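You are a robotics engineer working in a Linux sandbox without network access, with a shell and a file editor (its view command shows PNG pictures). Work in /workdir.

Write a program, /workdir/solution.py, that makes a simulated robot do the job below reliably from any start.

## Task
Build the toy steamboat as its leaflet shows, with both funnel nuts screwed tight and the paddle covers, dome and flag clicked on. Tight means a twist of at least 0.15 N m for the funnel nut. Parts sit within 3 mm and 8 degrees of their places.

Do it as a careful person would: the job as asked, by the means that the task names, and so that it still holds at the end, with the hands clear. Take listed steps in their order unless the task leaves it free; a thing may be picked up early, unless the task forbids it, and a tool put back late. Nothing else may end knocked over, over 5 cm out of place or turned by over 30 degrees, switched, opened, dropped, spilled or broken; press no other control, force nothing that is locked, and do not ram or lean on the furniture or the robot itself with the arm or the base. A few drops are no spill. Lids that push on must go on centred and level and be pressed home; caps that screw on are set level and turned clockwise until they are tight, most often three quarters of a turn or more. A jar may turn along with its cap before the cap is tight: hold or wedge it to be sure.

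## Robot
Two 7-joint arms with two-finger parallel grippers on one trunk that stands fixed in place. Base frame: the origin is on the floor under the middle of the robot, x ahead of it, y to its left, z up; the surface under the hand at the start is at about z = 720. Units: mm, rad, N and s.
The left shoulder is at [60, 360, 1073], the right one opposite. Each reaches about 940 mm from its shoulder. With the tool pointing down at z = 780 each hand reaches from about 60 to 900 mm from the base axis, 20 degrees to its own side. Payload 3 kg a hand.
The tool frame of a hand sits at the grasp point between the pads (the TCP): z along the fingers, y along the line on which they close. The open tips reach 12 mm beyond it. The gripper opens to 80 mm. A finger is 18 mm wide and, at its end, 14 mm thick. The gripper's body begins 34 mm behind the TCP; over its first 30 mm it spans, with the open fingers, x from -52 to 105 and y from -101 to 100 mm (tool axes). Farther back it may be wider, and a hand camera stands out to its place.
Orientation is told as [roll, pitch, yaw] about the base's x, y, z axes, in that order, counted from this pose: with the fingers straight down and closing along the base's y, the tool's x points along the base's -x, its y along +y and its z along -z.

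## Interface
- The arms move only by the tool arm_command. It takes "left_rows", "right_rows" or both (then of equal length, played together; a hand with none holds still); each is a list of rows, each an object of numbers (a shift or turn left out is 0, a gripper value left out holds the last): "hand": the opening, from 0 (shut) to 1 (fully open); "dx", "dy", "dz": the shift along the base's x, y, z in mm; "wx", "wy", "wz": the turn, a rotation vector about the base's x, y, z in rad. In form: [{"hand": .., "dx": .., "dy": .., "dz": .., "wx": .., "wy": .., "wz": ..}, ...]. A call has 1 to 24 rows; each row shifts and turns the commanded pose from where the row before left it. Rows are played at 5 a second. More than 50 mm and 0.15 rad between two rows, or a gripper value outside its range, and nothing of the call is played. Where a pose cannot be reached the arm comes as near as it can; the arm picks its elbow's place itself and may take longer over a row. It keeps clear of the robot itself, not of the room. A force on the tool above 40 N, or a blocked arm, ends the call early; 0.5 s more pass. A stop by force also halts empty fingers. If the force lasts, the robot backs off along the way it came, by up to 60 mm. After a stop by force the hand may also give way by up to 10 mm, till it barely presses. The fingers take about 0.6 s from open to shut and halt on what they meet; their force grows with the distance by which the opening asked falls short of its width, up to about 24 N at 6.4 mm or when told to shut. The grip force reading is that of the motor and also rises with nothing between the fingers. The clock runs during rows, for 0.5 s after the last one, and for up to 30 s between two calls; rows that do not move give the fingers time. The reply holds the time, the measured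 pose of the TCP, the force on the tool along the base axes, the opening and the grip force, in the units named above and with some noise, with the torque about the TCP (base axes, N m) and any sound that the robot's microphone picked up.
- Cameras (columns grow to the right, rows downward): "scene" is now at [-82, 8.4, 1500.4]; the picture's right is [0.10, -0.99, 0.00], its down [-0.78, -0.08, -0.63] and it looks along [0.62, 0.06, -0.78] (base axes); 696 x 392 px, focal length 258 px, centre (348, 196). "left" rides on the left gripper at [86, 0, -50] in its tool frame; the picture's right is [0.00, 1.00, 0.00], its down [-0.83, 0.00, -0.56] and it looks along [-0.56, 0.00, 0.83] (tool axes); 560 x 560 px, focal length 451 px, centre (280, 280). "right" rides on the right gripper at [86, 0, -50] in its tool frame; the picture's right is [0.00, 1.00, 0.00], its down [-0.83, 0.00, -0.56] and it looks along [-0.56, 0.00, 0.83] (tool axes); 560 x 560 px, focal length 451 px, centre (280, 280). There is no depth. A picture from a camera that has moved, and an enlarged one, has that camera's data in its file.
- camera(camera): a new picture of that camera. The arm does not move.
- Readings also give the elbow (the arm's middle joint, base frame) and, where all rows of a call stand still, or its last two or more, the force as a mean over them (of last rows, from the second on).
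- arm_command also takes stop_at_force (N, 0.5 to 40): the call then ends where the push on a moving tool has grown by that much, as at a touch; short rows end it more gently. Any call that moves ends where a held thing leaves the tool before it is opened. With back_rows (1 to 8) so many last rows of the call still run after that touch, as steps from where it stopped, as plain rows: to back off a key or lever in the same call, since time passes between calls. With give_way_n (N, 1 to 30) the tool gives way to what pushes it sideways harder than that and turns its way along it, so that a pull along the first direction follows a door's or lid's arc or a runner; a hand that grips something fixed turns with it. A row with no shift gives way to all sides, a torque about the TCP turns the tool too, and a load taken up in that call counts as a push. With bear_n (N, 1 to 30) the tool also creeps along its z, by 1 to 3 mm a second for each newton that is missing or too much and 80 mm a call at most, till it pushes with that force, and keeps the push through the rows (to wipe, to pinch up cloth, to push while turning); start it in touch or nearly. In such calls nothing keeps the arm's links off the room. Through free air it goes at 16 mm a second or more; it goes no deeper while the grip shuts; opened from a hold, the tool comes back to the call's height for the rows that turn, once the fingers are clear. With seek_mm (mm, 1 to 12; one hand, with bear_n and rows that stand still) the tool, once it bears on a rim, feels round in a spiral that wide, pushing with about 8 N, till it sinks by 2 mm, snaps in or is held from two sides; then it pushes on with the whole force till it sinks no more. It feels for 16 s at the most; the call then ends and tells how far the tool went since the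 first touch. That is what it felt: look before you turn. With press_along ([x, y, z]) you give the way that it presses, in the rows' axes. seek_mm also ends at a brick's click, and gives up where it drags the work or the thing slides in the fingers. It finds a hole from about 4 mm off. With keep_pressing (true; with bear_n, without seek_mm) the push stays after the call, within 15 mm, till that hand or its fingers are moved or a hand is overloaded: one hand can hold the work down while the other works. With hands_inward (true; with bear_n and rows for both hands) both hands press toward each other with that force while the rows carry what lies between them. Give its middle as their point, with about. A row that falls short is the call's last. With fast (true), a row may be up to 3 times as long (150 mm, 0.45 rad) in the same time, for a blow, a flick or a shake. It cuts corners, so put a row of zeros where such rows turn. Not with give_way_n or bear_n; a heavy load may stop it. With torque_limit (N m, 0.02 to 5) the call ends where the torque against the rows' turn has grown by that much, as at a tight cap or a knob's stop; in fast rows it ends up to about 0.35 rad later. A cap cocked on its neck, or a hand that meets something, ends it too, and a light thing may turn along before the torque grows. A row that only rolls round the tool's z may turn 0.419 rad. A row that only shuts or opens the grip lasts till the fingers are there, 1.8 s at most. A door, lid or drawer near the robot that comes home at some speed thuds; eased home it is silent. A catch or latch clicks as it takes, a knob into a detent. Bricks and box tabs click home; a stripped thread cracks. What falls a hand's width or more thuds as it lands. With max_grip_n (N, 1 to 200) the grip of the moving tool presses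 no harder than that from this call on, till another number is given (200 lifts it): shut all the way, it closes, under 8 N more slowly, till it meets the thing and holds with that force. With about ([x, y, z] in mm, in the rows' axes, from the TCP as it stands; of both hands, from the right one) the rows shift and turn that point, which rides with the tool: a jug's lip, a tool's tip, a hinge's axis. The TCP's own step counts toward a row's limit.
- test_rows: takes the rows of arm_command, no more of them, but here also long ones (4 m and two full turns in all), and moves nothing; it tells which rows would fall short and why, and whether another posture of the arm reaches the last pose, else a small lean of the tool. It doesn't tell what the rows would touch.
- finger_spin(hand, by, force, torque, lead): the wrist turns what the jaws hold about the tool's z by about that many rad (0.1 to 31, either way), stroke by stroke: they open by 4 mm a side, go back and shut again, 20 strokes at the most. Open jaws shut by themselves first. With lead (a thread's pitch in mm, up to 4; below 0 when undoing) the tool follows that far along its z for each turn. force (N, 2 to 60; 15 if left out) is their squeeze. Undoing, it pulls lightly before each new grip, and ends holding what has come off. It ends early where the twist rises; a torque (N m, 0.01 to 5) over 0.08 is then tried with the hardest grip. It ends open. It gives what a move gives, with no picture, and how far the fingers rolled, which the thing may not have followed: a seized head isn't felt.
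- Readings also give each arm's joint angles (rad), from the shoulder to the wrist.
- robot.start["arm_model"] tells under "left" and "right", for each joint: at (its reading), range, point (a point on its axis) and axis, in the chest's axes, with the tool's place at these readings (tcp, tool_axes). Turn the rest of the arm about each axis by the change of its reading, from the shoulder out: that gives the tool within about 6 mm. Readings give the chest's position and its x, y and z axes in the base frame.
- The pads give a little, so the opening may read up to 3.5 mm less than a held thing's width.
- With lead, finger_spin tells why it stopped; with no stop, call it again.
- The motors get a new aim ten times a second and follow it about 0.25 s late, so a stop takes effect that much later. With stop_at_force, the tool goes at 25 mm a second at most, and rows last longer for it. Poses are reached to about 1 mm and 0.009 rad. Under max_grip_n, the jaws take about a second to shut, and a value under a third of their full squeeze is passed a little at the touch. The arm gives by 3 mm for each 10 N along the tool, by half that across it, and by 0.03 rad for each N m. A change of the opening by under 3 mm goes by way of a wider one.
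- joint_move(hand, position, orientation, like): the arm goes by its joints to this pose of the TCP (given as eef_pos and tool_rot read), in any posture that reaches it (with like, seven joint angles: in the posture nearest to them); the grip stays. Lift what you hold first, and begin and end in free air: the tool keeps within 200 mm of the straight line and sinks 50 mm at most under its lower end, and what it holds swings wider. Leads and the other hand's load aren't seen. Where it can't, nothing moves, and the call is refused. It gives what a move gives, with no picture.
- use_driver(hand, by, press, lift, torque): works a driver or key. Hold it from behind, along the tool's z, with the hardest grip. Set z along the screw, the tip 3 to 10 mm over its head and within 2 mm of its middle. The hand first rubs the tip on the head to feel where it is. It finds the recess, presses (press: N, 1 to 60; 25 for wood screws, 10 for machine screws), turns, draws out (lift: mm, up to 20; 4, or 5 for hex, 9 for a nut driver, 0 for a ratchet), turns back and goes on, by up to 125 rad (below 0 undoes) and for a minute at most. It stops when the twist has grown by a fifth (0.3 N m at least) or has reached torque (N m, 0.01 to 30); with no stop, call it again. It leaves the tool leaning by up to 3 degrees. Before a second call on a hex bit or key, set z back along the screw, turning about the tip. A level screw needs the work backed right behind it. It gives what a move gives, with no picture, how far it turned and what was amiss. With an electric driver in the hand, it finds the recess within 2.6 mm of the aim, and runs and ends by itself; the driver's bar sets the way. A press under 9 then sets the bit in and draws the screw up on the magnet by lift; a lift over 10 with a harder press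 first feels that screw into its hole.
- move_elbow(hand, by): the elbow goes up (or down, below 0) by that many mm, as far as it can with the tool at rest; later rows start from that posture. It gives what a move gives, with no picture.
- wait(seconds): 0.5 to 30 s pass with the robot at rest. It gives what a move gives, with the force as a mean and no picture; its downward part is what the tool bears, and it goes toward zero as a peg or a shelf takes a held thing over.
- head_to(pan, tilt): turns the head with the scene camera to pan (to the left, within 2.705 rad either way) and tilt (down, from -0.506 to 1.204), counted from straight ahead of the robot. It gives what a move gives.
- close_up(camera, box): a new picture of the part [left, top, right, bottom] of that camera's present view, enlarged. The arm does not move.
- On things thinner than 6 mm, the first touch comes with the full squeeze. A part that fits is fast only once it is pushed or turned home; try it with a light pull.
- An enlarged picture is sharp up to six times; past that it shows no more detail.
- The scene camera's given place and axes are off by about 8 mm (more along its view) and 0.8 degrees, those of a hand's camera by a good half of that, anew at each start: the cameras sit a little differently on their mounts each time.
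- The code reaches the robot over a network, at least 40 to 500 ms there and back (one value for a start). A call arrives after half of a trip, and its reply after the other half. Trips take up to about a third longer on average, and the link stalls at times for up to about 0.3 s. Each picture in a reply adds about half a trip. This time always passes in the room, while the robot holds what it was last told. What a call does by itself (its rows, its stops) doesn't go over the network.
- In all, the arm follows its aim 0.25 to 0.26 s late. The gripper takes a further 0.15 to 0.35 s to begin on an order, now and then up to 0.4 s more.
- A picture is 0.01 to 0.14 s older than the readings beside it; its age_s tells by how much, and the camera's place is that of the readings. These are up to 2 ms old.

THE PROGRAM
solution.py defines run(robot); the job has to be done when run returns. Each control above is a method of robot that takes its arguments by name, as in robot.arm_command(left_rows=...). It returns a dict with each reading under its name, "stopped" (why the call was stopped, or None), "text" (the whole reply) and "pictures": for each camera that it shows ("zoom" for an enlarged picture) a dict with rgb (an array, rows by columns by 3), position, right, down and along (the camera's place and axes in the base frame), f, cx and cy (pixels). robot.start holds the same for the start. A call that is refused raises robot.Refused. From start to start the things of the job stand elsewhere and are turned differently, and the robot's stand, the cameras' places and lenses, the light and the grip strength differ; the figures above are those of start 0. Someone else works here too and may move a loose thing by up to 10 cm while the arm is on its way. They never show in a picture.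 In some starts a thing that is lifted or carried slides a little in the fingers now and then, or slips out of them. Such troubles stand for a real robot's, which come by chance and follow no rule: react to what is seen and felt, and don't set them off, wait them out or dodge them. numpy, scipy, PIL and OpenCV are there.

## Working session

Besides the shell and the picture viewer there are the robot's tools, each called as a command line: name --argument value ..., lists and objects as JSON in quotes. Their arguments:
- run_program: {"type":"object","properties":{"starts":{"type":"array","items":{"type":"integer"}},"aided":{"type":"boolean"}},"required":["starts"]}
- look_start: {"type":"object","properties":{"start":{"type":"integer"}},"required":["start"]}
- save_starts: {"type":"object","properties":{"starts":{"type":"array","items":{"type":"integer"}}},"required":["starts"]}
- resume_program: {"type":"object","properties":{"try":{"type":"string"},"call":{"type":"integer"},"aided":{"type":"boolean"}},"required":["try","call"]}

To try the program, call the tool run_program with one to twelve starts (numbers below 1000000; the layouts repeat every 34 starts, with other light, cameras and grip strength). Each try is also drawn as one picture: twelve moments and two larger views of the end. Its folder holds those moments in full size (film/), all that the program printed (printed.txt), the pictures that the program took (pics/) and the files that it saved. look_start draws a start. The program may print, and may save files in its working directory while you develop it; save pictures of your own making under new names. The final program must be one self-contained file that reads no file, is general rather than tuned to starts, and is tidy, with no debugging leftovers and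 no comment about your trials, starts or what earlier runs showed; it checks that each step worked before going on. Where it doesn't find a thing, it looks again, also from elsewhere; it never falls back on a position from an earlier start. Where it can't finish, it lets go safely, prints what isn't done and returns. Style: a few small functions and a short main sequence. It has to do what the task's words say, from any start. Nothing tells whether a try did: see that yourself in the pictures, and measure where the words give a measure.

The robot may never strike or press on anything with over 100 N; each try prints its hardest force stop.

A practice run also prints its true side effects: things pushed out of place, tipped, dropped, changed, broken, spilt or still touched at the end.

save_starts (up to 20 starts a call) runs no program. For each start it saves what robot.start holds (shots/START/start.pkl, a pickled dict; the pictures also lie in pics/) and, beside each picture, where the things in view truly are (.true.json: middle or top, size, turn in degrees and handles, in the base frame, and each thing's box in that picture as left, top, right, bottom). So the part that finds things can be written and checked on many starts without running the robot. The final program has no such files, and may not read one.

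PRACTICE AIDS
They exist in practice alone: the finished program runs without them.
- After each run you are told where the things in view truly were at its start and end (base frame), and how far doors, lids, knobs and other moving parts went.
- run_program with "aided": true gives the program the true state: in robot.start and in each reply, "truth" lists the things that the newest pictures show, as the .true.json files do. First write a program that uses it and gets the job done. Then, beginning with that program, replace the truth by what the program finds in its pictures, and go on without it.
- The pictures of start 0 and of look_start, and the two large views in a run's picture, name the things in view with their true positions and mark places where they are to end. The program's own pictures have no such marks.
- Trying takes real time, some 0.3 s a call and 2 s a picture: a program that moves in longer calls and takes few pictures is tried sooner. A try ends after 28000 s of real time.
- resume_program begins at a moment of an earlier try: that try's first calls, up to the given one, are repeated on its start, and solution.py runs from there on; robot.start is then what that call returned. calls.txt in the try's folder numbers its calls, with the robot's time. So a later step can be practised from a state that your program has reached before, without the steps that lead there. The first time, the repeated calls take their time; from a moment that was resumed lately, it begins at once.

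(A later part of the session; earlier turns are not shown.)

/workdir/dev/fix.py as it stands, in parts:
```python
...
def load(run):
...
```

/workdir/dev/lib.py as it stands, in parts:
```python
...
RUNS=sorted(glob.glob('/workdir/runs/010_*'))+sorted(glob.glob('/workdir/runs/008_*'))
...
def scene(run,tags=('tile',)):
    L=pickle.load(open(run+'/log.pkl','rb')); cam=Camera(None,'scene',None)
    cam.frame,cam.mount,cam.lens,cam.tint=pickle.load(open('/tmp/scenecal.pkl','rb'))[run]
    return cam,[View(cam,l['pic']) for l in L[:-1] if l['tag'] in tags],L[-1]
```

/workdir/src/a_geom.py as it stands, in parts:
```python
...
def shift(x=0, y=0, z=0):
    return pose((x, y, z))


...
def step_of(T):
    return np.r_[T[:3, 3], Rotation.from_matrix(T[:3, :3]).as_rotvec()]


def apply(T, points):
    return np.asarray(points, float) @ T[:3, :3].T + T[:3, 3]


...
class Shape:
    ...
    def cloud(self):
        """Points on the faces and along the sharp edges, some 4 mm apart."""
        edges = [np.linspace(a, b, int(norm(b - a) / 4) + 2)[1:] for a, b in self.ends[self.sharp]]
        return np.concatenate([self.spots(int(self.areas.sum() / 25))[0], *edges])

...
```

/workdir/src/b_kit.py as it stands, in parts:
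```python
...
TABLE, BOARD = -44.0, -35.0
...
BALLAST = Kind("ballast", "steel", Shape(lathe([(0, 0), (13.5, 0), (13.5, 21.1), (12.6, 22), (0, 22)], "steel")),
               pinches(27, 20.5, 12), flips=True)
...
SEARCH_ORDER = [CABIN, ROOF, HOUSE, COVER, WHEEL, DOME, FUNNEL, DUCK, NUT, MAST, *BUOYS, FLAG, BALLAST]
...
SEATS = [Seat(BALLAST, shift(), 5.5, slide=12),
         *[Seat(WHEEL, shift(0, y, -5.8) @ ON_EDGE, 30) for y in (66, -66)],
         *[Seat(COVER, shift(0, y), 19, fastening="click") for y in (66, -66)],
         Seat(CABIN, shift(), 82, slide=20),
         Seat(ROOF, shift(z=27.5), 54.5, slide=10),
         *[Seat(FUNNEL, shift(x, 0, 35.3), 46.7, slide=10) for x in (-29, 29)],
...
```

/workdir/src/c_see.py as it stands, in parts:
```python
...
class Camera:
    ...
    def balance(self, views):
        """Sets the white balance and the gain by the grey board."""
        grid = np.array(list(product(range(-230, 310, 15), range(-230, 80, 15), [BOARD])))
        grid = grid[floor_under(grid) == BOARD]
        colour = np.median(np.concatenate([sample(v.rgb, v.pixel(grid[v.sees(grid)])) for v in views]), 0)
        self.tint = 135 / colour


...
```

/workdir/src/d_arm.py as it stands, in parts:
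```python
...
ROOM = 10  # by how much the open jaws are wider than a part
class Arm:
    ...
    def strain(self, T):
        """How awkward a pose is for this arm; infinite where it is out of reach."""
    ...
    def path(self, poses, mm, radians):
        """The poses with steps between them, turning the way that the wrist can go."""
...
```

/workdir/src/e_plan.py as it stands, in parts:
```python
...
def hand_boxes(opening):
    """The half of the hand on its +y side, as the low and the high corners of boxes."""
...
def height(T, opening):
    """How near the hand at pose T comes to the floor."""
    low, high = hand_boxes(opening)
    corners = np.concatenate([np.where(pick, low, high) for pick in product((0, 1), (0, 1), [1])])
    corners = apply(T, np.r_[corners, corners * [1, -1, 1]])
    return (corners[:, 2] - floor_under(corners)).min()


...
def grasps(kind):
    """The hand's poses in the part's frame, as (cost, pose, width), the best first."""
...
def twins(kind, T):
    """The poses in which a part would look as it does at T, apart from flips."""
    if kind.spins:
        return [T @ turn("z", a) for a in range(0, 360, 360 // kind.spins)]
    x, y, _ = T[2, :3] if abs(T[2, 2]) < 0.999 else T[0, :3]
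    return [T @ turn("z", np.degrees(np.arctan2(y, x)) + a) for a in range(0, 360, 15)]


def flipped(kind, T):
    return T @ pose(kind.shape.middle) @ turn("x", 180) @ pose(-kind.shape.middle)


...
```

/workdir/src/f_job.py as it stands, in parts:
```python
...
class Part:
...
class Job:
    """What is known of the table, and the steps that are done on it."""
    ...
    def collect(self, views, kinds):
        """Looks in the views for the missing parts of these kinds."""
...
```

```bash
cd /workdir && cat src/d_arm.py src/e_plan.py
```

```text
# ---------------------------------------------------------------- the arms

class Trouble(Exception):
    """A step has not worked."""


FINGER = Shape(box(-9.5, 9.5, 0, 14, -12.5, 5, "hand"), box(-10.5, 10.5, 0, 25, 5, 35, "hand"))
CAMERA_IN_HAND = shift(-86, 0, 50) @ turn("y", -34.2)  # its -z is the line of sight
ROOM = 10  # by how much the open jaws are wider than a part


class Arm:
    """One arm with its hand and camera. Poses are those of the hand, in the hull's frame."""

    def __init__(self, robot, side, frame):
        self.robot, self.side, self.sign = robot, side, 1 if side == "left" else -1
        self.camera, self.reading = Camera(robot, side, frame), robot.start
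        self.shoulder = np.array([60, 360 * self.sign, 1073])
        self.sight, self.refused = None, []

    @property
    def T(self):
        position, angles = self.reading[self.side + "_eef_pos"], self.reading[self.side + "_tool_rot"]
        return inv(self.camera.frame) @ pose(position, Rotation.from_euler("xyz", angles).as_matrix())

    @property
    def opening(self):
        return self.reading[self.side + "_opening"]

    @property
    def parking(self):
        return inv(self.camera.frame) @ shift(380, 600 * self.sign, 1080) @ turn("z", -20 * self.sign)

    def fingers(self, width=0):
        return [(FINGER, self.T @ turn("z", a) @ shift(y=max(self.opening, width) / 2)) for a in (0, 180)]

    def posture(self, T):
        """A pose as its place, its lean and its yaw in the base frame, and the yaw's offset from mid-range."""
        T = self.camera.frame @ T
        lean = unit(np.cross(UP, T[:3, 2])) * np.radians(angle(UP, T[:3, 2]))
        level = Rotation.from_rotvec(-lean).as_matrix() @ T[:3, :3]
        x, y, _ = apply(T, 200 * UP) - self.shoulder
        middle = np.arctan2(y, x) - self.sign * np.pi / 4
        twist = (np.arctan2(level[1, 0], level[0, 0]) - middle + np.pi) % (2 * np.pi) - np.pi
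        return np.r_[T[:3, 3], lean[:2], middle + twist], twist

    def strain(self, T):
        """How awkward a pose is for this arm; infinite where it is out of reach."""
        lean = angle(UP, T[:3, 2])
        if lean > 66 or abs(T[2, 1]) > 0.45 or any(norm(step_of(inv(T) @ U) * [1, 1, 1, 99, 99, 99]) < 20 for U in self.refused):
            return np.inf
        twist, T = abs(np.degrees(self.posture(T)[1])), self.camera.frame @ T
        way = self.shoulder - apply(T, 207 * UP)
        reach = norm(way - 88 * unit(way - T[:3, 2] * (way @ T[:3, 2])))
        if twist > 150 or not 225 < reach < 715:
            return np.inf
        return (twist / 150) ** 4 + lean / 60 + max(0, 300 - reach, reach - 620) / 50

    def path(self, poses, mm, radians):
        """The poses with steps between them, turning the way that the wrist can go."""
        stops, path = [self.posture(T)[0] for T in poses], [poses[0]]
        for a, b in zip(stops, stops[1:]):
            count = int(max(norm((b - a)[:3]) / mm, (norm((b - a)[3:5]) + abs(b - a)[5]) / radians)) + 1
            for p in np.linspace(a, b, count + 1)[1:]:
                path.append(inv(self.camera.frame) @ nudge(np.r_[p[:5], 0]) @ turn("z", np.degrees(p[5])))
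        return path

    def rows(self, poses, mm, radians):
        path, rows = [self.camera.frame @ T for T in self.path([self.T, *poses], mm, radians)], []
        for A, B in zip(path, path[1:]):
            step = np.r_[B[:3, 3] - A[:3, 3], step_of(B @ inv(A))[3:]]
            rows.append(dict(zip(("dx", "dy", "dz", "wx", "wy", "wz"), step.tolist())))
        return rows

    def reaches(self, *poses):
        """Whether the arm can go through the poses; the first one that it can't reach is remembered."""
        for count in range(1, len(poses) + 1):
            reply = self.robot.test_rows(**{self.side + "_rows": self.rows(poses[:count], 400, 1.2)})
            if self.side + " hand would fall short" in reply:
                self.refused.append(poses[count - 1])
                return False
        return True

    def command(self, rows, **options):
        """Plays rows; returns why they were stopped, if they were."""
        for k in range(0, len(rows), 24):
            self.reading = self.robot.arm_command(**{self.side + "_rows": rows[k:k + 24]}, **options)
            if self.reading["stopped"]:
                return self.reading["stopped"]

    def move(self, *poses, opening=None):
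        rows = self.rows(poses, 45, 0.14)
        if opening is not None:
            rows[0]["hand"] = min(opening / 80, 1)
        stopped = self.command(rows + [{}])
        if stopped or norm(self.T[:3, 3] - poses[-1][:3, 3]) > 6:
            raise Trouble(f"the {self.side} arm did not arrive ({stopped})")

    def feel(self, T, force, mm=4):
        """Goes gently to a pose, or till it touches something; returns whether it did."""
        return bool(self.command(self.rows([T], mm, 0.05), stop_at_force=force))

    def grip(self, opening):
        self.command([{"hand": min(opening / 80, 1)}, {}, {}])


# ---------------------------------------------------------------- planning grasps and paths

def hand_boxes(opening):
    """The half of the hand on its +y side, as the low and the high corners of boxes."""
    w = opening / 2
    boxes = np.array([(-9, w, -12, 9, w + 14, 5), (-9, w, 5, 9, w + 19.5, 13), (-10, w, 13, 10, w + 25, 35),
                      (-20, 0, 34.5, 20, 100, 105), (20, 0, 44.5, 54, 17, 105), (-107, 0, 49, -73, 14, 95),
                      (-77, 0, 69, -20, 6, 95), (-50, 0, 105, 50, 100, 300)])
    return boxes[:, :3], boxes[:, 3:]


def gap(T, opening, cloud):
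    """How near the hand at pose T comes to the points, up to 20 mm."""
    low, high = hand_boxes(opening)
    points = apply(inv(T), cloud).astype(np.float32)
    points[:, 1] = abs(points[:, 1])
    points = points[((points > low.min(0) - 20) & (points < high.max(0) + 20)).all(1)][:, None]
    return norm(np.maximum(np.maximum(low - points, points - high), 0), axis=2).min(initial=20)


def height(T, opening):
    """How near the hand at pose T comes to the floor."""
    low, high = hand_boxes(opening)
    corners = np.concatenate([np.where(pick, low, high) for pick in product((0, 1), (0, 1), [1])])
    corners = apply(T, np.r_[corners, corners * [1, -1, 1]])
    return (corners[:, 2] - floor_under(corners)).min()


@cache
def grasps(kind):
    """The hand's poses in the part's frame, as (cost, pose, width), the best first."""
    found = []
    for rank, (pinch, width) in enumerate(kind.pinches):
        for pitch, yaw in product((0, 12, 25, 40, 52, 64, 90, -12, -25, -40, -52, -64, -90), (0, 180)[:1 + (kind.spins == 1)]):
            grasp = pinch @ turn("z", yaw) @ turn("y", pitch) @ shift(z=8)
            if gap(grasp, width + ROOM, kind.shape.cloud) > 2:
                found.append((0.3 * rank + abs(pitch) / 20, grasp, width))
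    return sorted(found, key=lambda grasp: grasp[0])


def twins(kind, T):
    """The poses in which a part would look as it does at T, apart from flips."""
    if kind.spins:
        return [T @ turn("z", a) for a in range(0, 360, 360 // kind.spins)]
    x, y, _ = T[2, :3] if abs(T[2, 2]) < 0.999 else T[0, :3]
    return [T @ turn("z", np.degrees(np.arctan2(y, x)) + a) for a in range(0, 360, 15)]


def flipped(kind, T):
    return T @ pose(kind.shape.middle) @ turn("x", 180) @ pose(-kind.shape.middle)


def best_hold(arm, grasp, opening, poses, cloud, slide=0):
    """Of the part's poses the one where the hand has the most ease and room: (cost, part's pose, hand's rise)."""
    best = np.inf, None, 0
    for strain, T in sorted(((arm.strain(T @ grasp), T) for T in poses), key=lambda s: s[0]):
        near = cloud[norm(cloud - T[:3, 3], axis=1) < 260] if strain < best[0] else None
        for rise in np.arange(0, slide + 1):
            hand = shift(z=rise) @ T @ grasp
            if strain + rise / 8 < best[0] and height(hand, opening) > 1 and (room := gap(hand, opening, near)) > 1:
                cost = strain + rise / 8 + 3 / room
                if cost < best[0] and gap(hand @ shift(z=25), opening, near) > 1:
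                    best = cost, T, rise
    return best


def route(arm, goal, opening, cloud, load):
    """The lowest way to the goal that keeps the hand, and the points that it carries, clear of the cloud."""
    start, tree = arm.T, cKDTree(cloud)

    def clear(T):
        carried = apply(T, load)
        return (height(T, opening) > 12 and gap(T, opening, cloud) > 12 and tree.query(carried, distance_upper_bound=15)[0]
                .min(initial=15) > 10 and (carried[:, 2] - floor_under(carried)).min(initial=15) > 10)

    def raised(T, z):
        return shift(z=max(0, z - T[2, 3])) @ T

    for a, b in sorted(product(range(0, 301, 30), repeat=2), key=lambda z: sum(z) + max(z) / 9):
        way = [raised(start, a), raised(goal, b)]
        if min(a - start[2, 3], b - goal[2, 3]) > -30 and all(map(clear, arm.path(way, 20, 0.15)[1:-1])):
            return way + [goal]
    return [raised(start, 300), raised(goal, 300), goal]
```

```bash
cd /workdir && cat src/f_job.py dev/hook.py dev/lib.py dev/p1.py
```

```text
# ---------------------------------------------------------------- the job

@dataclass(eq=False)
class Part:
    kind: Kind
    T: np.ndarray
    seated: bool = False


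class Job:
    """What is known of the table, and the steps that are done on it."""

    def __init__(self, robot):
        frame = shift(600, 0, 764) @ turn("z", -90)
        self.robot, self.head = robot, Camera(robot, "scene", frame)
        self.arms = [Arm(robot, side, frame) for side in ("right", "left")]
        self.parts, self.leaflet, self.cloths = [], None, np.zeros((0, 3))
        self.fixed = FIXTURES.cloud[FIXTURES.cloud[:, 2] > floor_under(FIXTURES.cloud * [1.01, 1.01, 1]) + 0.5]
        self.busy = self.held = self.grasp = None

    def things(self, but=None):
        return [(LEAFLET.shape, self.leaflet)] + [(p.kind.shape, p.T) for p in self.parts if p is not but]

    def cloud(self, but=None):
        return np.concatenate([self.fixed] + [apply(T, shape.cloud[::1 + 8 * (shape is LEAFLET.shape)])
                                              for shape, T in self.things(but)])

    def look(self, arm, part=None, width=0):
        view = arm.camera.look()
        view.blockers = arm.fingers(width) + [(FIXTURES, np.eye(4))] + self.things(part)
        return view

    def travel(self, arm, goal, opening=None):
        if self.busy not in (None, arm):
            self.park()
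        self.busy = arm
        load = apply(inv(self.grasp), self.held.kind.shape.cloud[::3]) if self.held else np.zeros((0, 3))
        arm.move(*route(arm, goal, max(arm.opening, opening or 0), self.cloud(self.held), load), opening=opening)

    def park(self):
        if self.busy:
            self.travel(self.busy, self.busy.parking)
        self.busy = None

    # Looking round.

    def find_hull(self):
        for arm in self.arms:
            arm.move(arm.parking)
        self.robot.head_to(pan=0, tilt=0.8)
        head, wide = self.head, self.head.look()
        head.tint = np.full(3, 150 / np.median(wide.rgb.max(2)))
        for x, y in ((0, 0), (-300, 0), (300, 0), (0, -150), (0, 200)):
            view = head.close_up(wide, list(product((x - 400, x + 400), (y - 220, y + 230), [-15])))
            spots = [view.ground(pixel, 0) for _, _, pixel in sorted(seeds(view, HULL), key=lambda seed: -seed[0])[:3]]
            found = [recognise(view, HULL, [pose(p) @ turn("z", a) @ shift(-40) for a in range(0, 360, 12)]) for p in spots]
            best, T = max(found, key=lambda f: f[0], default=(0, None))
            if best > 0.35:
                break
        else:
            raise Trouble("the hull is not in sight")
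        head.frame = head.frame @ T
        head.calibrate([view], FIXTURES, (6, 4, 3, 2, 1.2, 1))
        head.balance([view])
        for arm in self.arms:
            arm.camera.frame = head.frame
        view = head.close_up(wide, list(product((-400, 450), (60, 330), (TABLE, 120))))
        stands = [shift(x, 150, TABLE) @ turn("z", a) for a in range(-28, 29, 4) for x in (-40, 80)]
        self.leaflet = recognise(view, LEAFLET, stands, (2, 2, 0.01, 0.01, 0.01, 1))[1]

    def collect(self, views, kinds):
        """Looks in the views for the missing parts of these kinds."""
        for kind in kinds:
            missing = sum(seat.kind is kind for seat in SEATS) - sum(part.kind is kind for part in self.parts)
            for view in views:
                view.blockers = [b for b in view.blockers if b[0] is FINGER] + [(FIXTURES, np.eye(4))] + self.things()
            if missing:
                self.parts += [Part(kind, T) for _, T in search(views, kind, missing)]

    def survey(self):
        """Finds the loose parts anew, with the arms out of the way."""
        self.park()
        self.parts, wide = [part for part in self.parts if part.seated], self.head.look()
        self.collect([self.head.close_up(wide, list(product((x, x + 380), (y, y + 290), (TABLE, -10))))
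                      for x in (-470, -160, 150) for y in (-310, -70)], SEARCH_ORDER)

    def aim(self, arm, point, distance, yaw, tilt):
        """Turns the hand's camera to a point, from this far and tilted so far from straight down."""
        self.travel(arm, pose(point) @ turn("yz", (-tilt, yaw)) @ shift(z=distance) @ inv(CAMERA_IN_HAND), opening=80)
        return self.look(arm)

    def calibrate(self, arm):
        camera, views = arm.camera, []
        ahead = -np.degrees(step_of(camera.frame)[5])
        for x, distance, yaw, tilt in ((40, 340, 5, 35), (20, 290, 80, 50), (40, 320, 165, 20), (20, 230, 90, 10)):
            views.append(self.aim(arm, (x, 0, 0), distance, ahead - arm.sign * yaw, tilt))
            views[-1].blockers = arm.fingers() + self.things()
        start = camera.frame
        camera.balance(views)
        for view, (found, T) in zip(views[:1], [fit(views[0], HULL.shape, np.eye(4), (20, 14, 10, 7, 5), (25, 25, 10, 0.01, 0.01, 0.03))[::-1]]):
            camera.frame = start @ T
        arm.sight = camera.calibrate(views, HULL.shape, (8, 6, 4, 3, 1.5, 0.8, 0.5, 0.4))
        for view in views:
            view.blockers = [(shape, inv(camera.frame) @ start @ T if shape is FINGER else T) for shape, T in view.blockers]
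        camera.balance(views)

    # Taking a part.

    def plan(self, part, seats):
        """The easiest way to take a part to one of the seats: arm, seat, grasp, width, and its pose at both ends."""
        kind, cloud, best, cheapest = part.kind, self.cloud(part), None, np.inf
        starts = twins(kind, part.T) + (twins(kind, flipped(kind, part.T)) if kind.flips else [])
        for (cost, grasp, width), arm in product(grasps(kind), self.arms):
            cost += 0.3 * (arm is not self.busy) + 12 * max(0, 0.55 - arm.sight)
            if cost < cheapest:
                take, start, _ = best_hold(arm, grasp, width + ROOM, starts, cloud)
                for rank, seat in enumerate(seats):
                    if cost + take + rank / 10 < cheapest:
                        put, end, _ = best_hold(arm, grasp, width + ROOM, twins(kind, seat.T), cloud, seat.slide)
                        if cost + take + put + rank / 10 < cheapest:
                            cheapest, best = cost + take + put + rank / 10, (arm, seat, grasp, width, start, end)
        return best

    def spare_seats(self, part):
        """Free spots where a part can be stood upright, the nearest first."""
        shape, tree = part.kind.shape, cKDTree(self.cloud(part)[self.cloud(part)[:, 2] > BOARD + 2][:, :2])
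        spots = [(x, y, BOARD) for x in range(-200, 281, 30) for y in range(-200, -99, 25)]
        spots = [p for p in spots if tree.query(p[:2])[0] > norm(shape.corners[:, :2], axis=1).max() + 25]
        spots.sort(key=lambda p: norm(p - part.T[:3, 3]))
        return [Seat(part.kind, pose(p) @ turn("z", a), 0) for p in spots[:4] for a in range(0, 360 * part.kind.spins and 360 // part.kind.spins or 1, 30)]

    def refit(self, view, part):
        """Brings a loose part's pose up to date from a near view; raises if the part is not there."""
        kind, middle = part.kind, apply(part.T, part.kind.shape.middle)
        found = [recognise(view, kind, [part.T])]
        if found[0][0] < SURE + 0.15:
            found += [(s * 0.95, T) for s, T in search([view], kind, 1)]
        best, T = max(found, key=lambda f: f[0])
        if best < LIKELY:
            self.parts.remove(part)
            raise Trouble(f"the {kind.name} is no longer where it was")
        part.T = fit(view, kind.shape, T, (1.2, 0.7, 0.4))[0]

    def take(self, part, seat):
        """Picks a part up for its seat, or for a spare spot if it lies badly; returns the arm, the width and that place."""
        seen = False
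        for _ in range(8):
            plan = self.plan(part, [seat]) or self.plan(part, self.spare_seats(part))
            if not plan:
                raise Trouble(f"there is no way to grasp the {part.kind.name}")
            arm, goal, grasp, width, start, end = plan
            hand, over = start @ grasp, start @ grasp @ shift(z=50)
            if seen and arm is self.busy and norm(step_of(inv(arm.T) @ over) * [1, 1, 1, 60, 60, 60]) < 18:
                break
            if arm is not self.busy:
                self.park()
            if arm.reaches(over, hand, shift(z=40) @ hand, shift(z=goal.lead + 20) @ end @ grasp, end @ grasp):
                self.travel(arm, over, opening=width + ROOM)
                self.refit(self.look(arm, part), part)
                seen = True
        else:
            raise Trouble(f"the hand does not get over the {part.kind.name}")
        if arm.feel(hand @ shift(z=35), 6) or arm.feel(hand @ shift(z=14), 6) or arm.feel(hand, 6):
            if norm(arm.T[:3, 3] - hand[:3, 3]) > 3:
                arm.move(arm.T @ shift(z=40))
                raise Trouble(f"the hand met something on its way to the {part.kind.name}")
        self.grasp = inv(start) @ arm.T
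        arm.grip(0)
        if not -5 < arm.opening - width < 2.5:
            arm.grip(width + ROOM)
            arm.move(arm.T @ shift(z=50))
            raise Trouble(f"the jaws did not close on the {part.kind.name}")
        self.held, part.seated = part, False
        arm.feel(shift(z=30) @ arm.T, 15, mm=6)
        return arm, width, goal

    # Setting it down.

    def check_grasp(self, arm, width):
        """Sees how the part now sits between the fingers."""
        part, shape = self.held, self.held.kind.shape
        if arm.opening < width - 7:
            self.held = None
            self.parts.remove(part)
            raise Trouble(f"the {part.kind.name} slipped out of the fingers")
        view, hand = self.look(arm, part, width), arm.T
        starts = [hand @ shift(z=-dz) @ turn("y", a) @ inv(self.grasp) for dz, a in product((0, 4), (0, 12, -12))]
        part.T, support = max((fit(view, shape, T, (2.5, 1.5, 0.8, 0.5, 0.3), (3, 3, 3, 0.1, 0.1, 0.1)) for T in starts), key=lambda f: f[1])
        self.grasp = inv(part.T) @ hand
        return view

    def put(self, arm, width, seat):
        """Lowers the held part into its seat, fastens it and lets go."""
        part, cloud = self.held, self.cloud(self.held)
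        for _ in range(3):
            _, end, rise = best_hold(arm, self.grasp, width + ROOM, twins(seat.kind, seat.T), cloud, seat.slide)
            if end is None:
                raise Trouble(f"the {part.kind.name} sits askew in the fingers")
            over = shift(z=max(seat.lead, rise) + 24) @ end @ self.grasp
            if norm(step_of(inv(arm.T) @ over) * [1, 1, 1, 60, 60, 60]) < 12:
                break
            self.travel(arm, over)
            self.check_grasp(arm, width)
        hand = end @ self.grasp
        for z in (16, 8, 2):
            arm.feel(shift(z=max(seat.lead, rise) + z) @ hand, 6, mm=3)
        if seat.lead > rise:
            arm.feel(shift(z=rise or -2) @ hand, 6, mm=3)
        if seat.fastening == "click":
            arm.feel(shift(z=-9) @ hand, 25, mm=1.5)
        if seat.fastening == "screw":
            for _ in range(3):
                arm.reading = self.robot.finger_spin(hand=arm.side, by=25, force=20, torque=0.22, lead=1.5)
                break
        arm.grip(width + ROOM)
        self.held, part.T = None, end
        arm.move(arm.T @ shift(z=45))
        return part

    def inspect(self, arm, part, seat):
        part.T, support = fit(self.look(arm, part), part.kind.shape, part.T)
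        part.seated = seat in SEATS

    def place(self, seat):
        for _ in range(3):
            loose = [part for part in self.parts if part.kind is seat.kind and not part.seated]
            part = loose[0]
            arm, width, goal = self.take(part, seat)
            self.put(arm, width, goal)
            self.inspect(arm, part, goal)
            if part.seated:
                return


def run(robot):
    job = Job(robot)
    job.find_hull()
    job.survey()
    for arm in job.arms:
        job.calibrate(arm)
    for seat in SEATS:
        job.place(seat)
    job.park()


# ================================================================ DEV HOOK (not part of the final program)
import pickle as _pk, time as _tm, traceback as _tb, os as _os, sys as _sy
np.set_printoptions(suppress=True, precision=1, linewidth=200)
_LOG, _IMS, _N = open("log.txt", "w"), [], [0]
def _p(*a):
    print(*a, file=_LOG, flush=True)
def _f(T):
    s = step_of(T); return "[%.1f %.1f %.1f | %.1f %.1f %.1f]" % (*s[:3], *np.degrees(s[3:]))
def _draw(v, shape, T, text, size=200):
    im = np.ascontiguousarray(v.rgb[:, :, ::-1]); U = v.outline(shape, T, 120)[1]
    C = v.pixel(apply(T, shape.corners)); c = (C.max(0) + C.min(0)) / 2; h = min((C.max(0) - C.min(0)).max() * .7, 330); o = c - h; k = size / (2 * h)
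    im = cv2.warpAffine(im, np.array([[k, 0, -k * o[0]], [0, k, -k * o[1]]]), (size, size), flags=cv2.INTER_AREA)
    for u in (U - o) * k: cv2.circle(im, tuple(np.round(u * 8).astype(int)), 5, (0, 255, 0), -1, cv2.LINE_AA, 3)
    text = "%d %s" % (len(_IMS), text)
    cv2.putText(im, text, (2, 12), 0, .42, (0, 0, 0), 3); cv2.putText(im, text, (2, 12), 0, .42, (0, 255, 255), 1)
    _IMS.append(im); cv2.imwrite("o%03d.jpg" % (len(_IMS) - 1), im)
class _Spy:
    def __init__(s, robot): s.r = robot; s.start = robot.start; s.Refused = robot.Refused; s.job = None
    def __getattr__(s, name):
        def call(**kw):
            r = getattr(s.r, name)(**kw); _N[0] += 1
            if name in ("camera", "close_up", "head_to"): return r
            if name == "test_rows":
                for k in r:
                    if "fall short" in k: _p("   #%d test_rows" % _N[0], k, str(r[k])[:200])
                return r
            side = kw.get("hand") or ("left" if "left_rows" in kw else "right")
            arm = [a for a in s.job.arms if a.side == side][0]; old, arm.reading = arm.reading, r
            opts = {k: v for k, v in kw.items() if not k.endswith("_rows") and k != "hand"}
            extra = {k: v for k, v in r.items() if k not in s.start and k not in ("pictures", "truth") and "joints allow" not in k and "arm_model" != k}
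            held = " part " + _f(arm.T @ inv(s.job.grasp)) if s.job.held else " " + _f(arm.T)
            _p("   #%d %.0fs %s %s%s F%s o%.1f" % (_N[0], r["time_s"], side[0], name if name != "arm_command" else len(kw[side + "_rows"]), held, np.array(r[side + "_force"]) @ arm.camera.frame[:3, :3], r[side + "_opening"]),
               opts or "", (r["stopped"] or "")[:90], extra or "")
            arm.reading = old
            return r
        return call
_last = {}
def _wrap(cls, name, after):
    old = getattr(cls, name)
    def new(self, *a, **k):
        before = a[1].T.copy() if len(a) > 1 and isinstance(a[1], Part) else self.grasp
        r = old(self, *a, **k); after(self, r, before, *a); return r
    setattr(cls, name, new)
def _keep(self, r, b, *a): _last["view"] = r
def _sup(v, part): return fit(v, part.kind.shape, part.T, (.4,))[1]
def _refit(self, r, b, view, part):
    _p(" refit", part.kind.name, _f(part.T), "moved", norm(apply(b, part.kind.shape.middle) - apply(part.T, part.kind.shape.middle)).round(1), "score %.2f sup %.2f" % (score(view, part.kind, part.T)[0], _sup(view, part)), "img", len(_IMS))
    _draw(view, part.kind.shape, part.T, "see " + part.kind.name)
def _grasp(self, r, b, arm, width):
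    v, part = _last["view"], self.held
    bl = v.blockers; v.blockers = [x for x in bl if x[0] is not FIXTURES] + [(part.kind.shape, part.T)]
    H, q = fit(v, HULL.shape, np.eye(4), (1.5, .8, .5, .4), (1, 1, 1, .003, .003, .003)); v.blockers = bl
    c = apply(H, part.T[:3, 3] * [1, 1, 0]) - part.T[:3, 3] * [1, 1, 0]
    _p(" in hand", part.kind.name, "slip", _f(inv(self.grasp) @ b), "sup %.2f" % _sup(v, part), "hull off", c.round(2), "%.2f" % q, "img", len(_IMS))
    _draw(v, part.kind.shape, part.T, "held")
def _inspect(self, r, b, arm, part, seat):
    v = _last["view"]
    _p(" INSPECT", part.kind.name, "off", _f(inv(b) @ part.T), "sup %.2f" % _sup(v, part), part.seated, "img", len(_IMS)); _draw(v, part.kind.shape, part.T, "set")
def _survey(self, r, b):
    _p("survey:", "; ".join("%s %s t%d" % (p.kind.name, p.T[:3, 3].round(), angle(p.T[:3, 2], UP)) for p in self.parts if not p.seated))
def _calib(self, r, b, arm):
    c = arm.camera; _p("calib", arm.side, "%.2f" % arm.sight, _f(c.frame), _f(c.mount), "%.4f" % c.lens, c.tint.round(2).tolist())
for _n, _a in (("look", _keep), ("refit", _refit), ("check_grasp", _grasp), ("inspect", _inspect), ("survey", _survey), ("calibrate", _calib)):
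    _wrap(Job, _n, _a)
def _state(job):
    cam = lambda c: (c.frame, c.mount, c.lens, c.tint)
    return dict(head=cam(job.head), arms=[(cam(a.camera), a.sight) for a in job.arms], leaflet=job.leaflet, cloths=job.cloths, busy=job.busy and job.busy.side,
                parts=[(p.kind.name, p.T, p.seated) for p in job.parts])
def _load(job, st):
    job.head.frame, job.head.mount, job.head.lens, job.head.tint = st["head"]
    for a, (c, q) in zip(job.arms, st["arms"]):
        a.camera.frame, a.camera.mount, a.camera.lens, a.camera.tint = c; a.sight = q
        if a.side == st["busy"]: job.busy = a
    job.leaflet, job.cloths = st["leaflet"], st["cloths"]
    job.parts = [Part([k for k in SEARCH_ORDER if k.name == n][0], T, s) for n, T, s in st["parts"]]
_init, _place, _run = Job.__init__, Job.place, run
def _new_init(self, robot):
    _init(self, robot); robot.job = self
def _new_place(self, seat):
    k = SEATS.index(seat)
    if k < _FROM or k >= _TO: return True
    _p("== seat", k, seat.kind.name, "after call", _N[0], "cpu %.0f" % _tm.process_time()); _pk.dump(_state(self), open("state%02d.pkl" % k, "wb"))
    return _place(self, seat)
Job.__init__, Job.place = _new_init, _new_place
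def run(robot):
    if _STATE:
        import base64
        Job.find_hull = lambda self: _load(self, _pk.loads(base64.b64decode(_STATE)))
        Job.calibrate = lambda self, arm: None
        real = Job.survey
        def once(self): Job.survey = real
        Job.survey = once
    try:
        _run(_Spy(robot))
    except Exception:
        _p(_tb.format_exc()); print(_tb.format_exc()[-600:])
    _p("end cpu %.0f" % _tm.process_time())
import glob,pickle,sys,json,time
exec(''.join(open(f).read() for f in sorted(glob.glob('/workdir/src/*.py'))))
np.set_printoptions(suppress=True,precision=2,linewidth=200)
def draw(v,items,count=900,crop=None,size=None,col=(0,255,0),text=None):
    im=v.rgb[:,:,::-1].copy(); U=[v.outline(sh,T,count)[1] for sh,T in items]; U=np.concatenate(U+[np.zeros((0,2))]); k=1; o=np.zeros(2)
    if crop and len(U):
        c=(U.max(0)+U.min(0))/2; h=(U.max(0)-U.min(0)).max()/2*crop; o=c-h; k=size/(2*h)
        im=cv2.warpAffine(im,np.array([[k,0,-k*o[0]],[0,k,-k*o[1]]]),(size,size),flags=cv2.INTER_CUBIC)
    for u in (U-o)*k: cv2.circle(im,tuple(np.round(u*8).astype(int)),5,col,-1,cv2.LINE_AA,3)
    if text: cv2.putText(im,text,(2,11),0,.4,(0,0,0),3); cv2.putText(im,text,(2,11),0,.4,(0,255,255),1)
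    return im
def mont(ims,cols,out='/workdir/m.png',scale=1):
    h=max(i.shape[0] for i in ims); w=max(i.shape[1] for i in ims)
    M=np.zeros((-(-len(ims)//cols)*h,cols*w,3),np.uint8)
    for k,i in enumerate(ims):
        r,c=divmod(k,cols); M[r*h:r*h+i.shape[0],c*w:c*w+i.shape[1]]=i
    cv2.imwrite(out,M if scale==1 else cv2.resize(M,None,fx=scale,fy=scale,interpolation=cv2.INTER_AREA))
RUNS=sorted(glob.glob('/workdir/runs/010_*'))+sorted(glob.glob('/workdir/runs/008_*'))
I4=np.eye(4)
def gfit(build,x,views,reaches=(3,1.5,.8,.5),count=500):
    x=np.array(x,float)
    for reach in reaches:
        sh,T=build(x); rows=[]; P=[build(x+e*1e-2) for e in np.eye(len(x))]
        for v in views:
            pts,uv,ac=v.outline(sh,T,count)
            if len(pts)<5: continue
            a,b=sh.ends[:,0],sh.ends[:,1]; w=b-a
            t=np.clip(((pts[:,None]-a)*w).sum(2)/(w*w).sum(1),0,1); d=norm(a+t[...,None]*w-pts[:,None],axis=2); k=d.argmin(1); t=t[np.arange(len(k)),k][:,None]
            base=v.pixel(apply(T,a[k]+t*w[k]))
            J=np.stack([((v.pixel(apply(T2,s2.ends[k,0]*(1-t)+t*s2.ends[k,1]))-base)*ac).sum(1)/1e-2 for s2,T2 in P],1)
            rows.append(v.evidence(J,apply(T,pts),uv,ac,reach))
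        st,q=align(rows,reach,np.zeros(len(x)),np.full(len(x),10.)); x+=st
    return x,q
def scene(run,tags=('tile',)):
    L=pickle.load(open(run+'/log.pkl','rb')); cam=Camera(None,'scene',None)
    cam.frame,cam.mount,cam.lens,cam.tint=pickle.load(open('/tmp/scenecal.pkl','rb'))[run]
    return cam,[View(cam,l['pic']) for l in L[:-1] if l['tag'] in tags],L[-1]
exec(open('/workdir/dev/lib.py').read())
st=pickle.load(open('/workdir/shots/0/start.pkl','rb'))
class R: start=st
job=Job(R); print(len(job.fixed))
cam,V,info=scene(RUNS[0]); cam.balance(V); job.leaflet=shift(-13,136,TABLE)
for a in job.arms: a.camera.frame=cam.frame; a.sight=.6
job.collect(V,SEARCH_ORDER)
for seat in SEATS:
    t=time.time(); part=[p for p in job.parts if p.kind is seat.kind and not p.seated][0]
    pl=job.plan(part,[seat])
    if pl:
        arm,goal,grasp,width,start,end=pl; job.busy=arm
        c,_,rise=best_hold(arm,grasp,width+ROOM,[end],job.cloud(part),seat.slide)
        print(seat.kind.name,arm.side,step_of(grasp),'take',step_of(start@grasp),'put',step_of(end@grasp),'rise',rise,'gap %.1f'%gap(shift(z=rise)@end@grasp,width+ROOM,job.cloud(part)),'%.1fs'%(time.time()-t))
    else: print(seat.kind.name,'NONE')
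    part.T,part.seated=seat.T,True
```

View /workdir/start0/pics/000_scene.png

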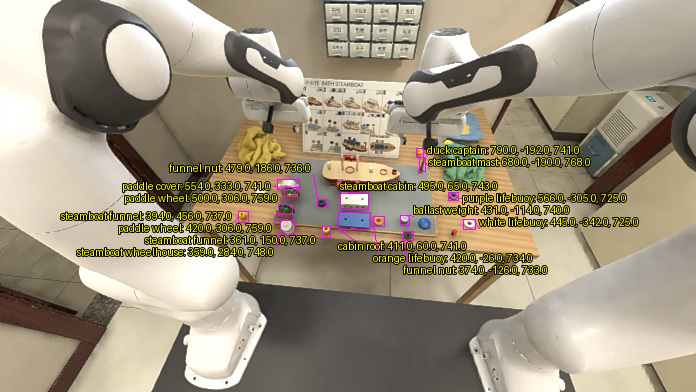

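```bash
cd /workdir && ls runs/005_start0 runs/005_start0/pics runs/006_start0/pics | head -80; cat dev/lm.py; cat mont.py; cat shots/0/pics/000_scene.true.json | head -c 3000
```

```text
runs/005_start0:
calls.txt
film
film.png
log.pkl
log.pkl.cal.npy
pics
printed.txt
solution.py

runs/005_start0/pics:
000_left.json
000_left.png
000_right.json
000_right.png
000_scene.json
000_scene.png
004_right.json
004_right.png
006_zoom.json
006_zoom.png
007_zoom.json
007_zoom.png
008_zoom.json
008_zoom.png
011_right.json
011_right.png
012_zoom.json
012_zoom.png
013_zoom.json
013_zoom.png
014_zoom.json
014_zoom.png
018_right.json
018_right.png
019_zoom.json
019_zoom.png
020_zoom.json
020_zoom.png
021_zoom.json
021_zoom.png
024_right.json
024_right.png
025_zoom.json
025_zoom.png
026_zoom.json
026_zoom.png
028_zoom.json
028_zoom.png
031_right.json
031_right.png
032_zoom.json
032_zoom.png
033_zoom.json
033_zoom.png
034_zoom.json
034_zoom.png
038_right.json
038_right.png
039_zoom.json
039_zoom.png
040_zoom.json
040_zoom.png
041_zoom.json
041_zoom.png
045_right.json
045_right.png
046_zoom.json
046_zoom.png
047_zoom.json
047_zoom.png
048_zoom.json
048_zoom.png
051_right.json
051_right.png
052_zoom.json
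052_zoom.png
053_zoom.json
053_zoom.png
055_zoom.json
import sys,pickle,cv2,numpy as np
# lm.py log cols scale idx...
L=pickle.load(open(sys.argv[1],'rb')); cols=int(sys.argv[2]); sc=float(sys.argv[3])
idx=[int(i) for i in sys.argv[4:]] or range(len(L))
ims=[]
for i in idx:
    im=np.ascontiguousarray(L[i]['pic']['rgb'][:,:,::-1])
    if sc!=1: im=cv2.resize(im,None,fx=sc,fy=sc,interpolation=cv2.INTER_AREA if sc<1 else cv2.INTER_CUBIC)
    cv2.putText(im,f"{i} {L[i]['tag']}",(3,14),0,0.5,(0,255,255),1); ims.append(im)
h=max(i.shape[0] for i in ims); w=max(i.shape[1] for i in ims)
M=np.zeros((-(-len(ims)//cols)*h,cols*w,3),np.uint8)
for k,i in enumerate(ims):
    r,c=divmod(k,cols); M[r*h:r*h+i.shape[0],c*w:c*w+i.shape[1]]=i
cv2.imwrite('/workdir/m.png',M)
import sys, cv2, numpy as np
# mont.py out cols scale files...
out, cols, sc = sys.argv[1], int(sys.argv[2]), float(sys.argv[3])
ims=[cv2.imread(f) for f in sys.argv[4:]]
ims=[cv2.resize(i,None,fx=sc,fy=sc,interpolation=cv2.INTER_AREA if sc<1 else cv2.INTER_CUBIC) for i in ims]
h=max(i.shape[0] for i in ims); w=max(i.shape[1] for i in ims)
rows=(len(ims)+cols-1)//cols
M=np.zeros((rows*h,cols*w,3),np.uint8)
for k,i in enumerate(ims):
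    r,c=divmod(k,cols); M[r*h:r*h+i.shape[0],c*w:c*w+i.shape[1]]=i
    cv2.putText(M,sys.argv[4+k].split('/')[-1][:-4],(c*w+3,r*h+12),0,0.4,(0,255,255),1)
cv2.imwrite(out,M)
{"time_s": 0.0, "things": [{"name": "ballast weight", "centre": [431.0, -114.0, 740.0], "size": [28.0, 28.0, 22.0], "yaw": -81.0, "tilt": 0, "foot_top_z": [729.0, 751.0], "box": [400, 215, 409, 225]}, {"name": "steamboat cabin", "centre": [495.0, 65.0, 743.0], "size": [100.0, 52.0, 28.0], "yaw": -88.0, "tilt": 0, "foot_top_z": [729.0, 757.0], "box": [340, 193, 368, 209]}, {"name": "cabin roof", "centre": [411.0, 60.0, 741.0], "size": [108.0, 56.0, 8.0], "yaw": -90.0, "tilt": 0, "foot_top_z": [737.0, 745.0], "box": [338, 212, 370, 229]}, {"name": "steamboat funnel", "centre": [361.0, 150.0, 737.0], "size": [24.0, 23.0, 34.0], "yaw": 162.0, "tilt": 0, "foot_top_z": [720.0, 753.0], "box": [322, 226, 330, 237]}, {"name": "paddle wheel", "centre": [500.0, 306.0, 759.0], "size": [48.0, 28.0, 48.0], "yaw": -90.0, "tilt": 11, "foot_top_z": [731.0, 787.0], "box": [284, 187, 297, 196]}, {"name": "steamboat funnel", "centre": [394.0, 456.0, 737.0], "size": [24.0, 23.0, 34.0], "yaw": 0.0, "tilt": 0, "foot_top_z": [720.0, 753.0], "box": [238, 211, 248, 222]}, {"name": "paddle wheel", "centre": [420.0, 306.0, 759.0], "size": [48.0, 28.0, 48.0], "yaw": -90.0, "tilt": 11, "foot_top_z": [731.0, 787.0], "box": [278, 204, 292, 214]}, {"name": "steamboat wheelhouse", "centre": [359.0, 284.0, 748.0], "size": [38.0, 38.0, 48.0], "yaw": -77.0, "tilt": 16, "foot_top_z": [719.0, 777.0], "box": [280, 220, 294, 234]}, {"name": "steamboat mast", "centre": [680.0, -190.0, 768.0], "size": [12.0, 12.0, 78.0], "yaw": -90.0, "tilt": 0, "foot_top_z": [729.0, 807.0], "box": [419, 157, 425, 171]}, {"name": "orange lifebuoy", "centre":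 [420.0, -26.0, 734.0], "size": [35.0, 33.0, 11.0], "yaw": 83.0, "tilt": 0, "foot_top_z": [729.0, 740.0], "box": [373, 216, 384, 226]}, {"name": "white lifebuoy", "centre": [445.0, -342.0, 725.0], "size": [35.0, 33.0, 11.0], "yaw": -175.0, "tilt": 0, "foot_top_z": [720.0, 731.0], "box": [463, 219, 475, 229]}, {"name": "purple lifebuoy", "centre": [566.0, -305.0, 725.0], "size": [35.0, 33.0, 11.0], "yaw": 128.0, "tilt": 0, "foot_top_z": [720.0, 731.0], "box": [448, 192, 458, 200]}, {"name": "duck captain", "centre": [790.0, -192.0, 741.0], "size": [28.0, 25.0, 43.0], "yaw": 107.0, "tilt": 0, "foot_top_z": [720.0, 763.0], "box": [416, 148, 423, 157]}, {"name": "funnel nut", "centre": [479.0, 186.0, 736.0], "size": [30.0, 30.0, 14.0], "yaw": -76.0, "tilt": 0, "foot_top_z": [729.0, 743.0], "box": [317, 199, 326, 207]}, {"name": "paddle cover", "centre": [554.0, 333.0, 741.0], "size": [86.0, 31.0, 24.0], "yaw": -86.0, "tilt": 0, "foot_top_z": [729.0, 753.0], "box": [277, 179, 299, 189]}, {"name": "funnel nut", "centre": [374.0, -126.0, 733.0], "size": [30.0, 30.0, 14.0], "yaw": -131.0, "tilt": 31, "foot_top_z": [716.0, 750.0], "box": [403, 231, 413, 240]}]}
```

```bash
cd /workdir && python mont.py m.png 2 1 runs/005_start0/pics/004_right.png runs/005_start0/pics/011_right.png runs/005_start0/pics/018_right.png runs/005_start0/pics/024_right.png; cat > dev/p2.py <<'E'
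exec(open('/workdir/dev/lib.py').read())
st=pickle.load(open('/workdir/shots/0/start.pkl','rb'))
class R: start=st
job=Job(R)
import os
cam,V,info=scene(RUNS[0]); cam.balance(V); job.leaflet=shift(-13,136,TABLE)
for a in job.arms: a.camera.frame=cam.frame; a.sight=.6
if not os.path.exists('/tmp/parts0.pkl'):
    job.collect(V,SEARCH_ORDER); pickle.dump([(p.kind.name,p.T) for p in job.parts],open('/tmp/parts0.pkl','wb'))
job.parts=[Part([k for k in SEARCH_ORDER if k.name==n][0],T) for n,T in pickle.load(open('/tmp/parts0.pkl','rb'))]
def boxgaps(T,opening,cloud):
    low,high=hand_boxes(opening); p=apply(inv(T),cloud); p[:,1]=abs(p[:,1]); p=p[:,None]
    d=norm(np.maximum(np.maximum(low-p,p-high),0),axis=2); return d.min(0).round(1),cloud[d.min(1).argmin()].round()
for seat in SEATS[:6]:
    part=[p for p in job.parts if p.kind is seat.kind and not p.seated][0]; kind=part.kind; cloud=job.cloud(part)
    print('==',kind.name,step_of(part.T),len(grasps(kind)))
    for cost,g,w in grasps(kind)[:2]:
        for nm,Ts in (('take',twins(kind,part.T)+(twins(kind,flipped(kind,part.T)) if kind.flips else [])),('put',twins(kind,seat.T))):
            for T in Ts:
                H=T@g
                if H[2,2]>0.97 and kind is not BALLAST: print(nm,step_of(H),[round(a.strain(H),2) for a in job.arms],'h %.1f'%height(H,w+ROOM),*boxgaps(H,w+ROOM,cloud))
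    part.T,part.seated=seat.T,True
E
OMP_NUM_THREADS=1 python dev/p2.py
```

```text
== ballast [ 208.97 -198.35  -34.98   -0.     -0.     -0.02] 26
== paddle wheel [-210.46 -128.55   -6.72    1.59    0.01    0.01] 7
take [-210.45 -129.     13.78    0.02    0.      0.02] [inf, np.float64(0.02)] h 36.2 [ 1.  18.  26.  29.3 57.4 76.7 82.1 99.8] [-204. -144.    0.]
take [-210.45 -129.     13.78   -0.      0.03   -3.13] [inf, np.float64(0.85)] h 36.2 [ 1.  18.  26.  29.3 57.5 76.4 82.1 99.8] [-204. -144.    0.]
put [ 0.  66.  14.7  0.   0.  -0. ] [inf, np.float64(0.0)] h 2.7 [ 2.7 19.7 15.9  5.1 45.1 53.8 56.1 37.7] [ 8. 50.  0.]
take [-208.79 -128.97   13.6     0.02    0.21    0.02] [inf, np.float64(0.2)] h 34.4 [ 0.  15.9 23.4 29.4 51.5 82.3 84.6 93.5] [-204. -144.    0.]
take [-214.11 -129.05   13.34    0.02   -0.05    0.02] [inf, np.float64(0.06)] h 35.3 [ 0.2 17.  25.  29.  58.  77.2 80.4 99.5] [-219. -144.    0.]
take [-212.12 -129.02   13.6     0.33    0.04   -3.11] [inf, np.float64(0.9)] h 34.4 [ 0.  15.9 23.5 28.7 51.6 82.1 84.6 99.2] [-216. -144.    0.]
take [-206.8  -128.93   13.34   -0.08    0.03   -3.12] [np.float64(1.78), np.float64(0.93)] h 35.3 [ 0.2 17.  25.  29.1 58.  76.9 80.4 99.6] [-201. -144.    0.]
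put [ 1.66 66.   14.53  0.    0.21 -0.  ] [inf, np.float64(0.23)] h 0.9 [ 0.9 17.5 16.   0.  43.4 55.7 57.  32.7] [31.  3. 65.]
put [-3.65 66.   14.26 -0.   -0.05  0.  ] [inf, np.float64(0.05)] h 1.8 [ 1.8 18.8 15.8  0.  45.1 51.6 56.1 35.9] [-25.   1.  64.]
== paddle wheel [-210.82 -208.73   -6.87    1.59    0.01    0.01] 7
take [-210.81 -209.07   13.63    0.02    0.      0.01] [inf, np.float64(0.36)] h 36.2 [  0.9  17.9  22.8  38.3  57.4  76.9  82.  108.8] [-204. -224.    0.]
take [-210.81 -209.07   13.63   -0.      0.03   -3.13] [np.float64(1.16), np.float64(1.22)] h 36.2 [  0.9  17.9  22.8  38.3  57.4  76.2  82.  108.8] [-204. -224.    0.]
put [  0.  -66.   14.7   0.    0.   -0. ] [inf, np.float64(0.0)] h 2.7 [ 2.7 19.7 15.9  5.1 45.1 53.8 56.1 37.7] [  9. -79.   0.]
take [-209.15 -209.04   13.46    0.01    0.21    0.02] [inf, np.float64(0.36)] h 34.4 [  0.   15.8  19.8  33.6  51.3  82.4  84.5 104. ] [-204. -194.    0.]
take [-214.47 -209.11   13.19    0.02   -0.05    0.01] [inf, np.float64(0.43)] h 35.3 [  0.2  17.   24.   39.2  57.9  71.8  80.3 109.6] [-219. -224.    0.]
take [-212.48 -209.09   13.46    0.33    0.03   -3.11] [inf, np.float64(1.31)] h 34.4 [  0.   15.8  23.4  42.3  51.6  81.9  84.5 112.1] [-218. -193.    0.]
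take [-207.16 -209.01   13.19   -0.08    0.03   -3.13] [np.float64(0.96), np.float64(1.26)] h 35.3 [  0.1  17.   21.   36.9  58.   76.6  80.3 107.4] [-200. -222.    0.]
put [  1.66 -66.    14.53   0.     0.21  -0.  ] [inf, np.float64(0.2)] h 0.9 [ 0.9 17.5 16.   0.  43.4 55.7 57.  32.7] [31.  3. 65.]
put [ -3.65 -66.    14.26  -0.    -0.05   0.  ] [inf, np.float64(0.05)] h 1.8 [ 1.8 18.8 15.8  0.  45.1 51.6 56.1 35.9] [-25.   1.  64.]
== paddle cover [-237.44  -74.65  -34.94    0.     -0.      0.06] 22
take [-237.45  -74.7   -17.94    0.     -0.      0.06] [inf, np.float64(0.01)] h 5.0 [ 3.2  0.   0.  15.9 34.1 54.3 62.  86.4] [-230. -112.   -6.]
take [-237.45  -74.7   -17.94    0.      0.     -3.08] [inf, np.float64(0.8)] h 5.0 [ 3.2  0.   0.  15.9 37.3 45.5 60.3 86.4] [-230. -112.   -6.]
put [ 0. 66. 17.  0.  0.  0.] [inf, np.float64(0.0)] h 5.0 [ 6.7 12.5 11.2  5.1 45.1 55.1 56.3 40. ] [25.  0. 81.]
put [ 0.   66.   17.    0.    0.    3.14] [np.float64(1.71), inf] h 5.0 [ 6.7 12.5 11.2  5.1 45.1 64.2 56.3 40. ] [-25.   0.  81.]
take [-237.45  -74.71  -12.94    0.     -0.      0.06] [inf, np.float64(0.01)] h 10.0 [ 3.2  0.   0.  20.9 38.  59.1 66.1 91.4] [-230. -112.   -6.]
take [-237.45  -74.71  -12.94    0.      0.     -3.08] [inf, np.float64(0.8)] h 10.0 [ 3.2  0.   0.  20.9 40.9 49.  64.6 91.4] [-230. -112.   -6.]
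put [ 0. 66. 22.  0.  0.  0.] [inf, np.float64(0.0)] h 10.0 [11.  13.8 15.2  5.1 45.1 58.  56.9 45. ] [25.  0. 81.]
put [ 0.   66.   22.    0.    0.    3.14] [np.float64(1.7), inf] h 10.0 [11.  13.8 15.2  5.1 45.1 64.2 56.9 45. ] [-25.   0.  81.]
== paddle cover [-330.22 -123.21  -43.87    0.     -0.      1.18] 22
take [-330.22 -123.27  -26.87    0.     -0.      1.18] [inf, np.float64(0.0)] h 5.1 [40.9 38.1 37.   7.1 66.2 32.3 59.  77.6] [-238. -144.    0.]
take [-330.22 -123.27  -26.87    0.      0.     -1.96] [inf, inf] h 5.1 [40.9 38.1 37.   7.1 56.5 61.7 85.9 77.6] [-238. -144.    0.]
put [  0. -66.  17.   0.   0.   0.] [inf, np.float64(0.0)] h 5.0 [ 6.5 12.5 11.2  5.1 45.1 55.1 56.3 40. ] [25.  0. 81.]
put [  0.   -66.    17.     0.     0.     3.14] [np.float64(0.0), inf] h 5.0 [ 6.5 12.5 11.2  5.1 45.1 64.2 56.3 40. ] [25.  0. 81.]
take [-330.22 -123.28  -21.87    0.     -0.      1.18] [inf, np.float64(0.0)] h 10.1 [41.  40.1 40.1 12.1 67.9 37.3 63.5 82.6] [-238. -144.    0.]
take [-330.22 -123.28  -21.87    0.      0.     -1.96] [inf, inf] h 10.1 [41.  40.1 40.1 12.1 59.1 66.4 88.5 82.6] [-238. -144.    0.]
put [  0. -66.  22.   0.   0.   0.] [inf, np.float64(0.0)] h 10.0 [10.8 13.8 15.2  5.1 45.1 58.  56.9 45. ] [25.  0. 81.]
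put [  0.   -66.    22.     0.     0.     3.14] [np.float64(0.0), inf] h 10.0 [10.8 13.8 15.2  5.1 45.1 64.2 56.9 45. ] [25.  0. 81.]
== cabin [  30.24 -133.89  -34.94    0.     -0.      0.03] 16
take [  30.23 -133.94   -4.94    0.     -0.      0.03] [inf, np.float64(0.0)] h 18.0 [ 6.9  1.5  0.   6.9 51.4 54.7 62.4 35.7] [ 23. -82.  11.]
take [  30.23 -133.94   -4.94    0.      0.     -3.11] [np.float64(0.0), inf] h 18.0 [ 6.9  1.5  0.   6.9 39.8 79.9 72.8 35.7] [ 23. -82.  11.]
put [ 0.  0. 30.  0.  0.  0.] [inf, np.float64(0.0)] h 18.0 [ 5.5 11.4 19.4  5.1  0.  40.1 17.  53. ] [26.  3. 76.]
put [ 0.    0.   30.    0.    0.    3.14] [np.float64(0.63), inf] h 18.0 [ 5.5 11.4 19.4  5.1  0.  40.1 17.  53. ] [-25.   0.  78.]
take [  30.23 -133.92  -12.94    0.     -0.      0.03] [inf, np.float64(0.0)] h 10.0 [ 6.9  1.4  0.   0.  47.4 51.1 57.5 32.1] [  8. -63.  22.]
take [  30.23 -133.92  -12.94    0.      0.     -3.11] [np.float64(0.0), inf] h 10.0 [ 6.9  1.4  0.   0.  37.3 73.7 67.8 32.1] [  8. -63.  22.]
put [ 0.  0. 22.  0.  0.  0.] [inf, np.float64(0.0)] h 10.0 [ 5.5  3.4 11.4  5.1  0.  35.   9.  45. ] [26.  3. 76.]
put [ 0.    0.   22.    0.    0.    3.14] [np.float64(0.65), inf] h 10.0 [ 5.5  3.4 11.4  5.1  0.  40.1  9.  45. ] [-25.   0.  78.]
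```

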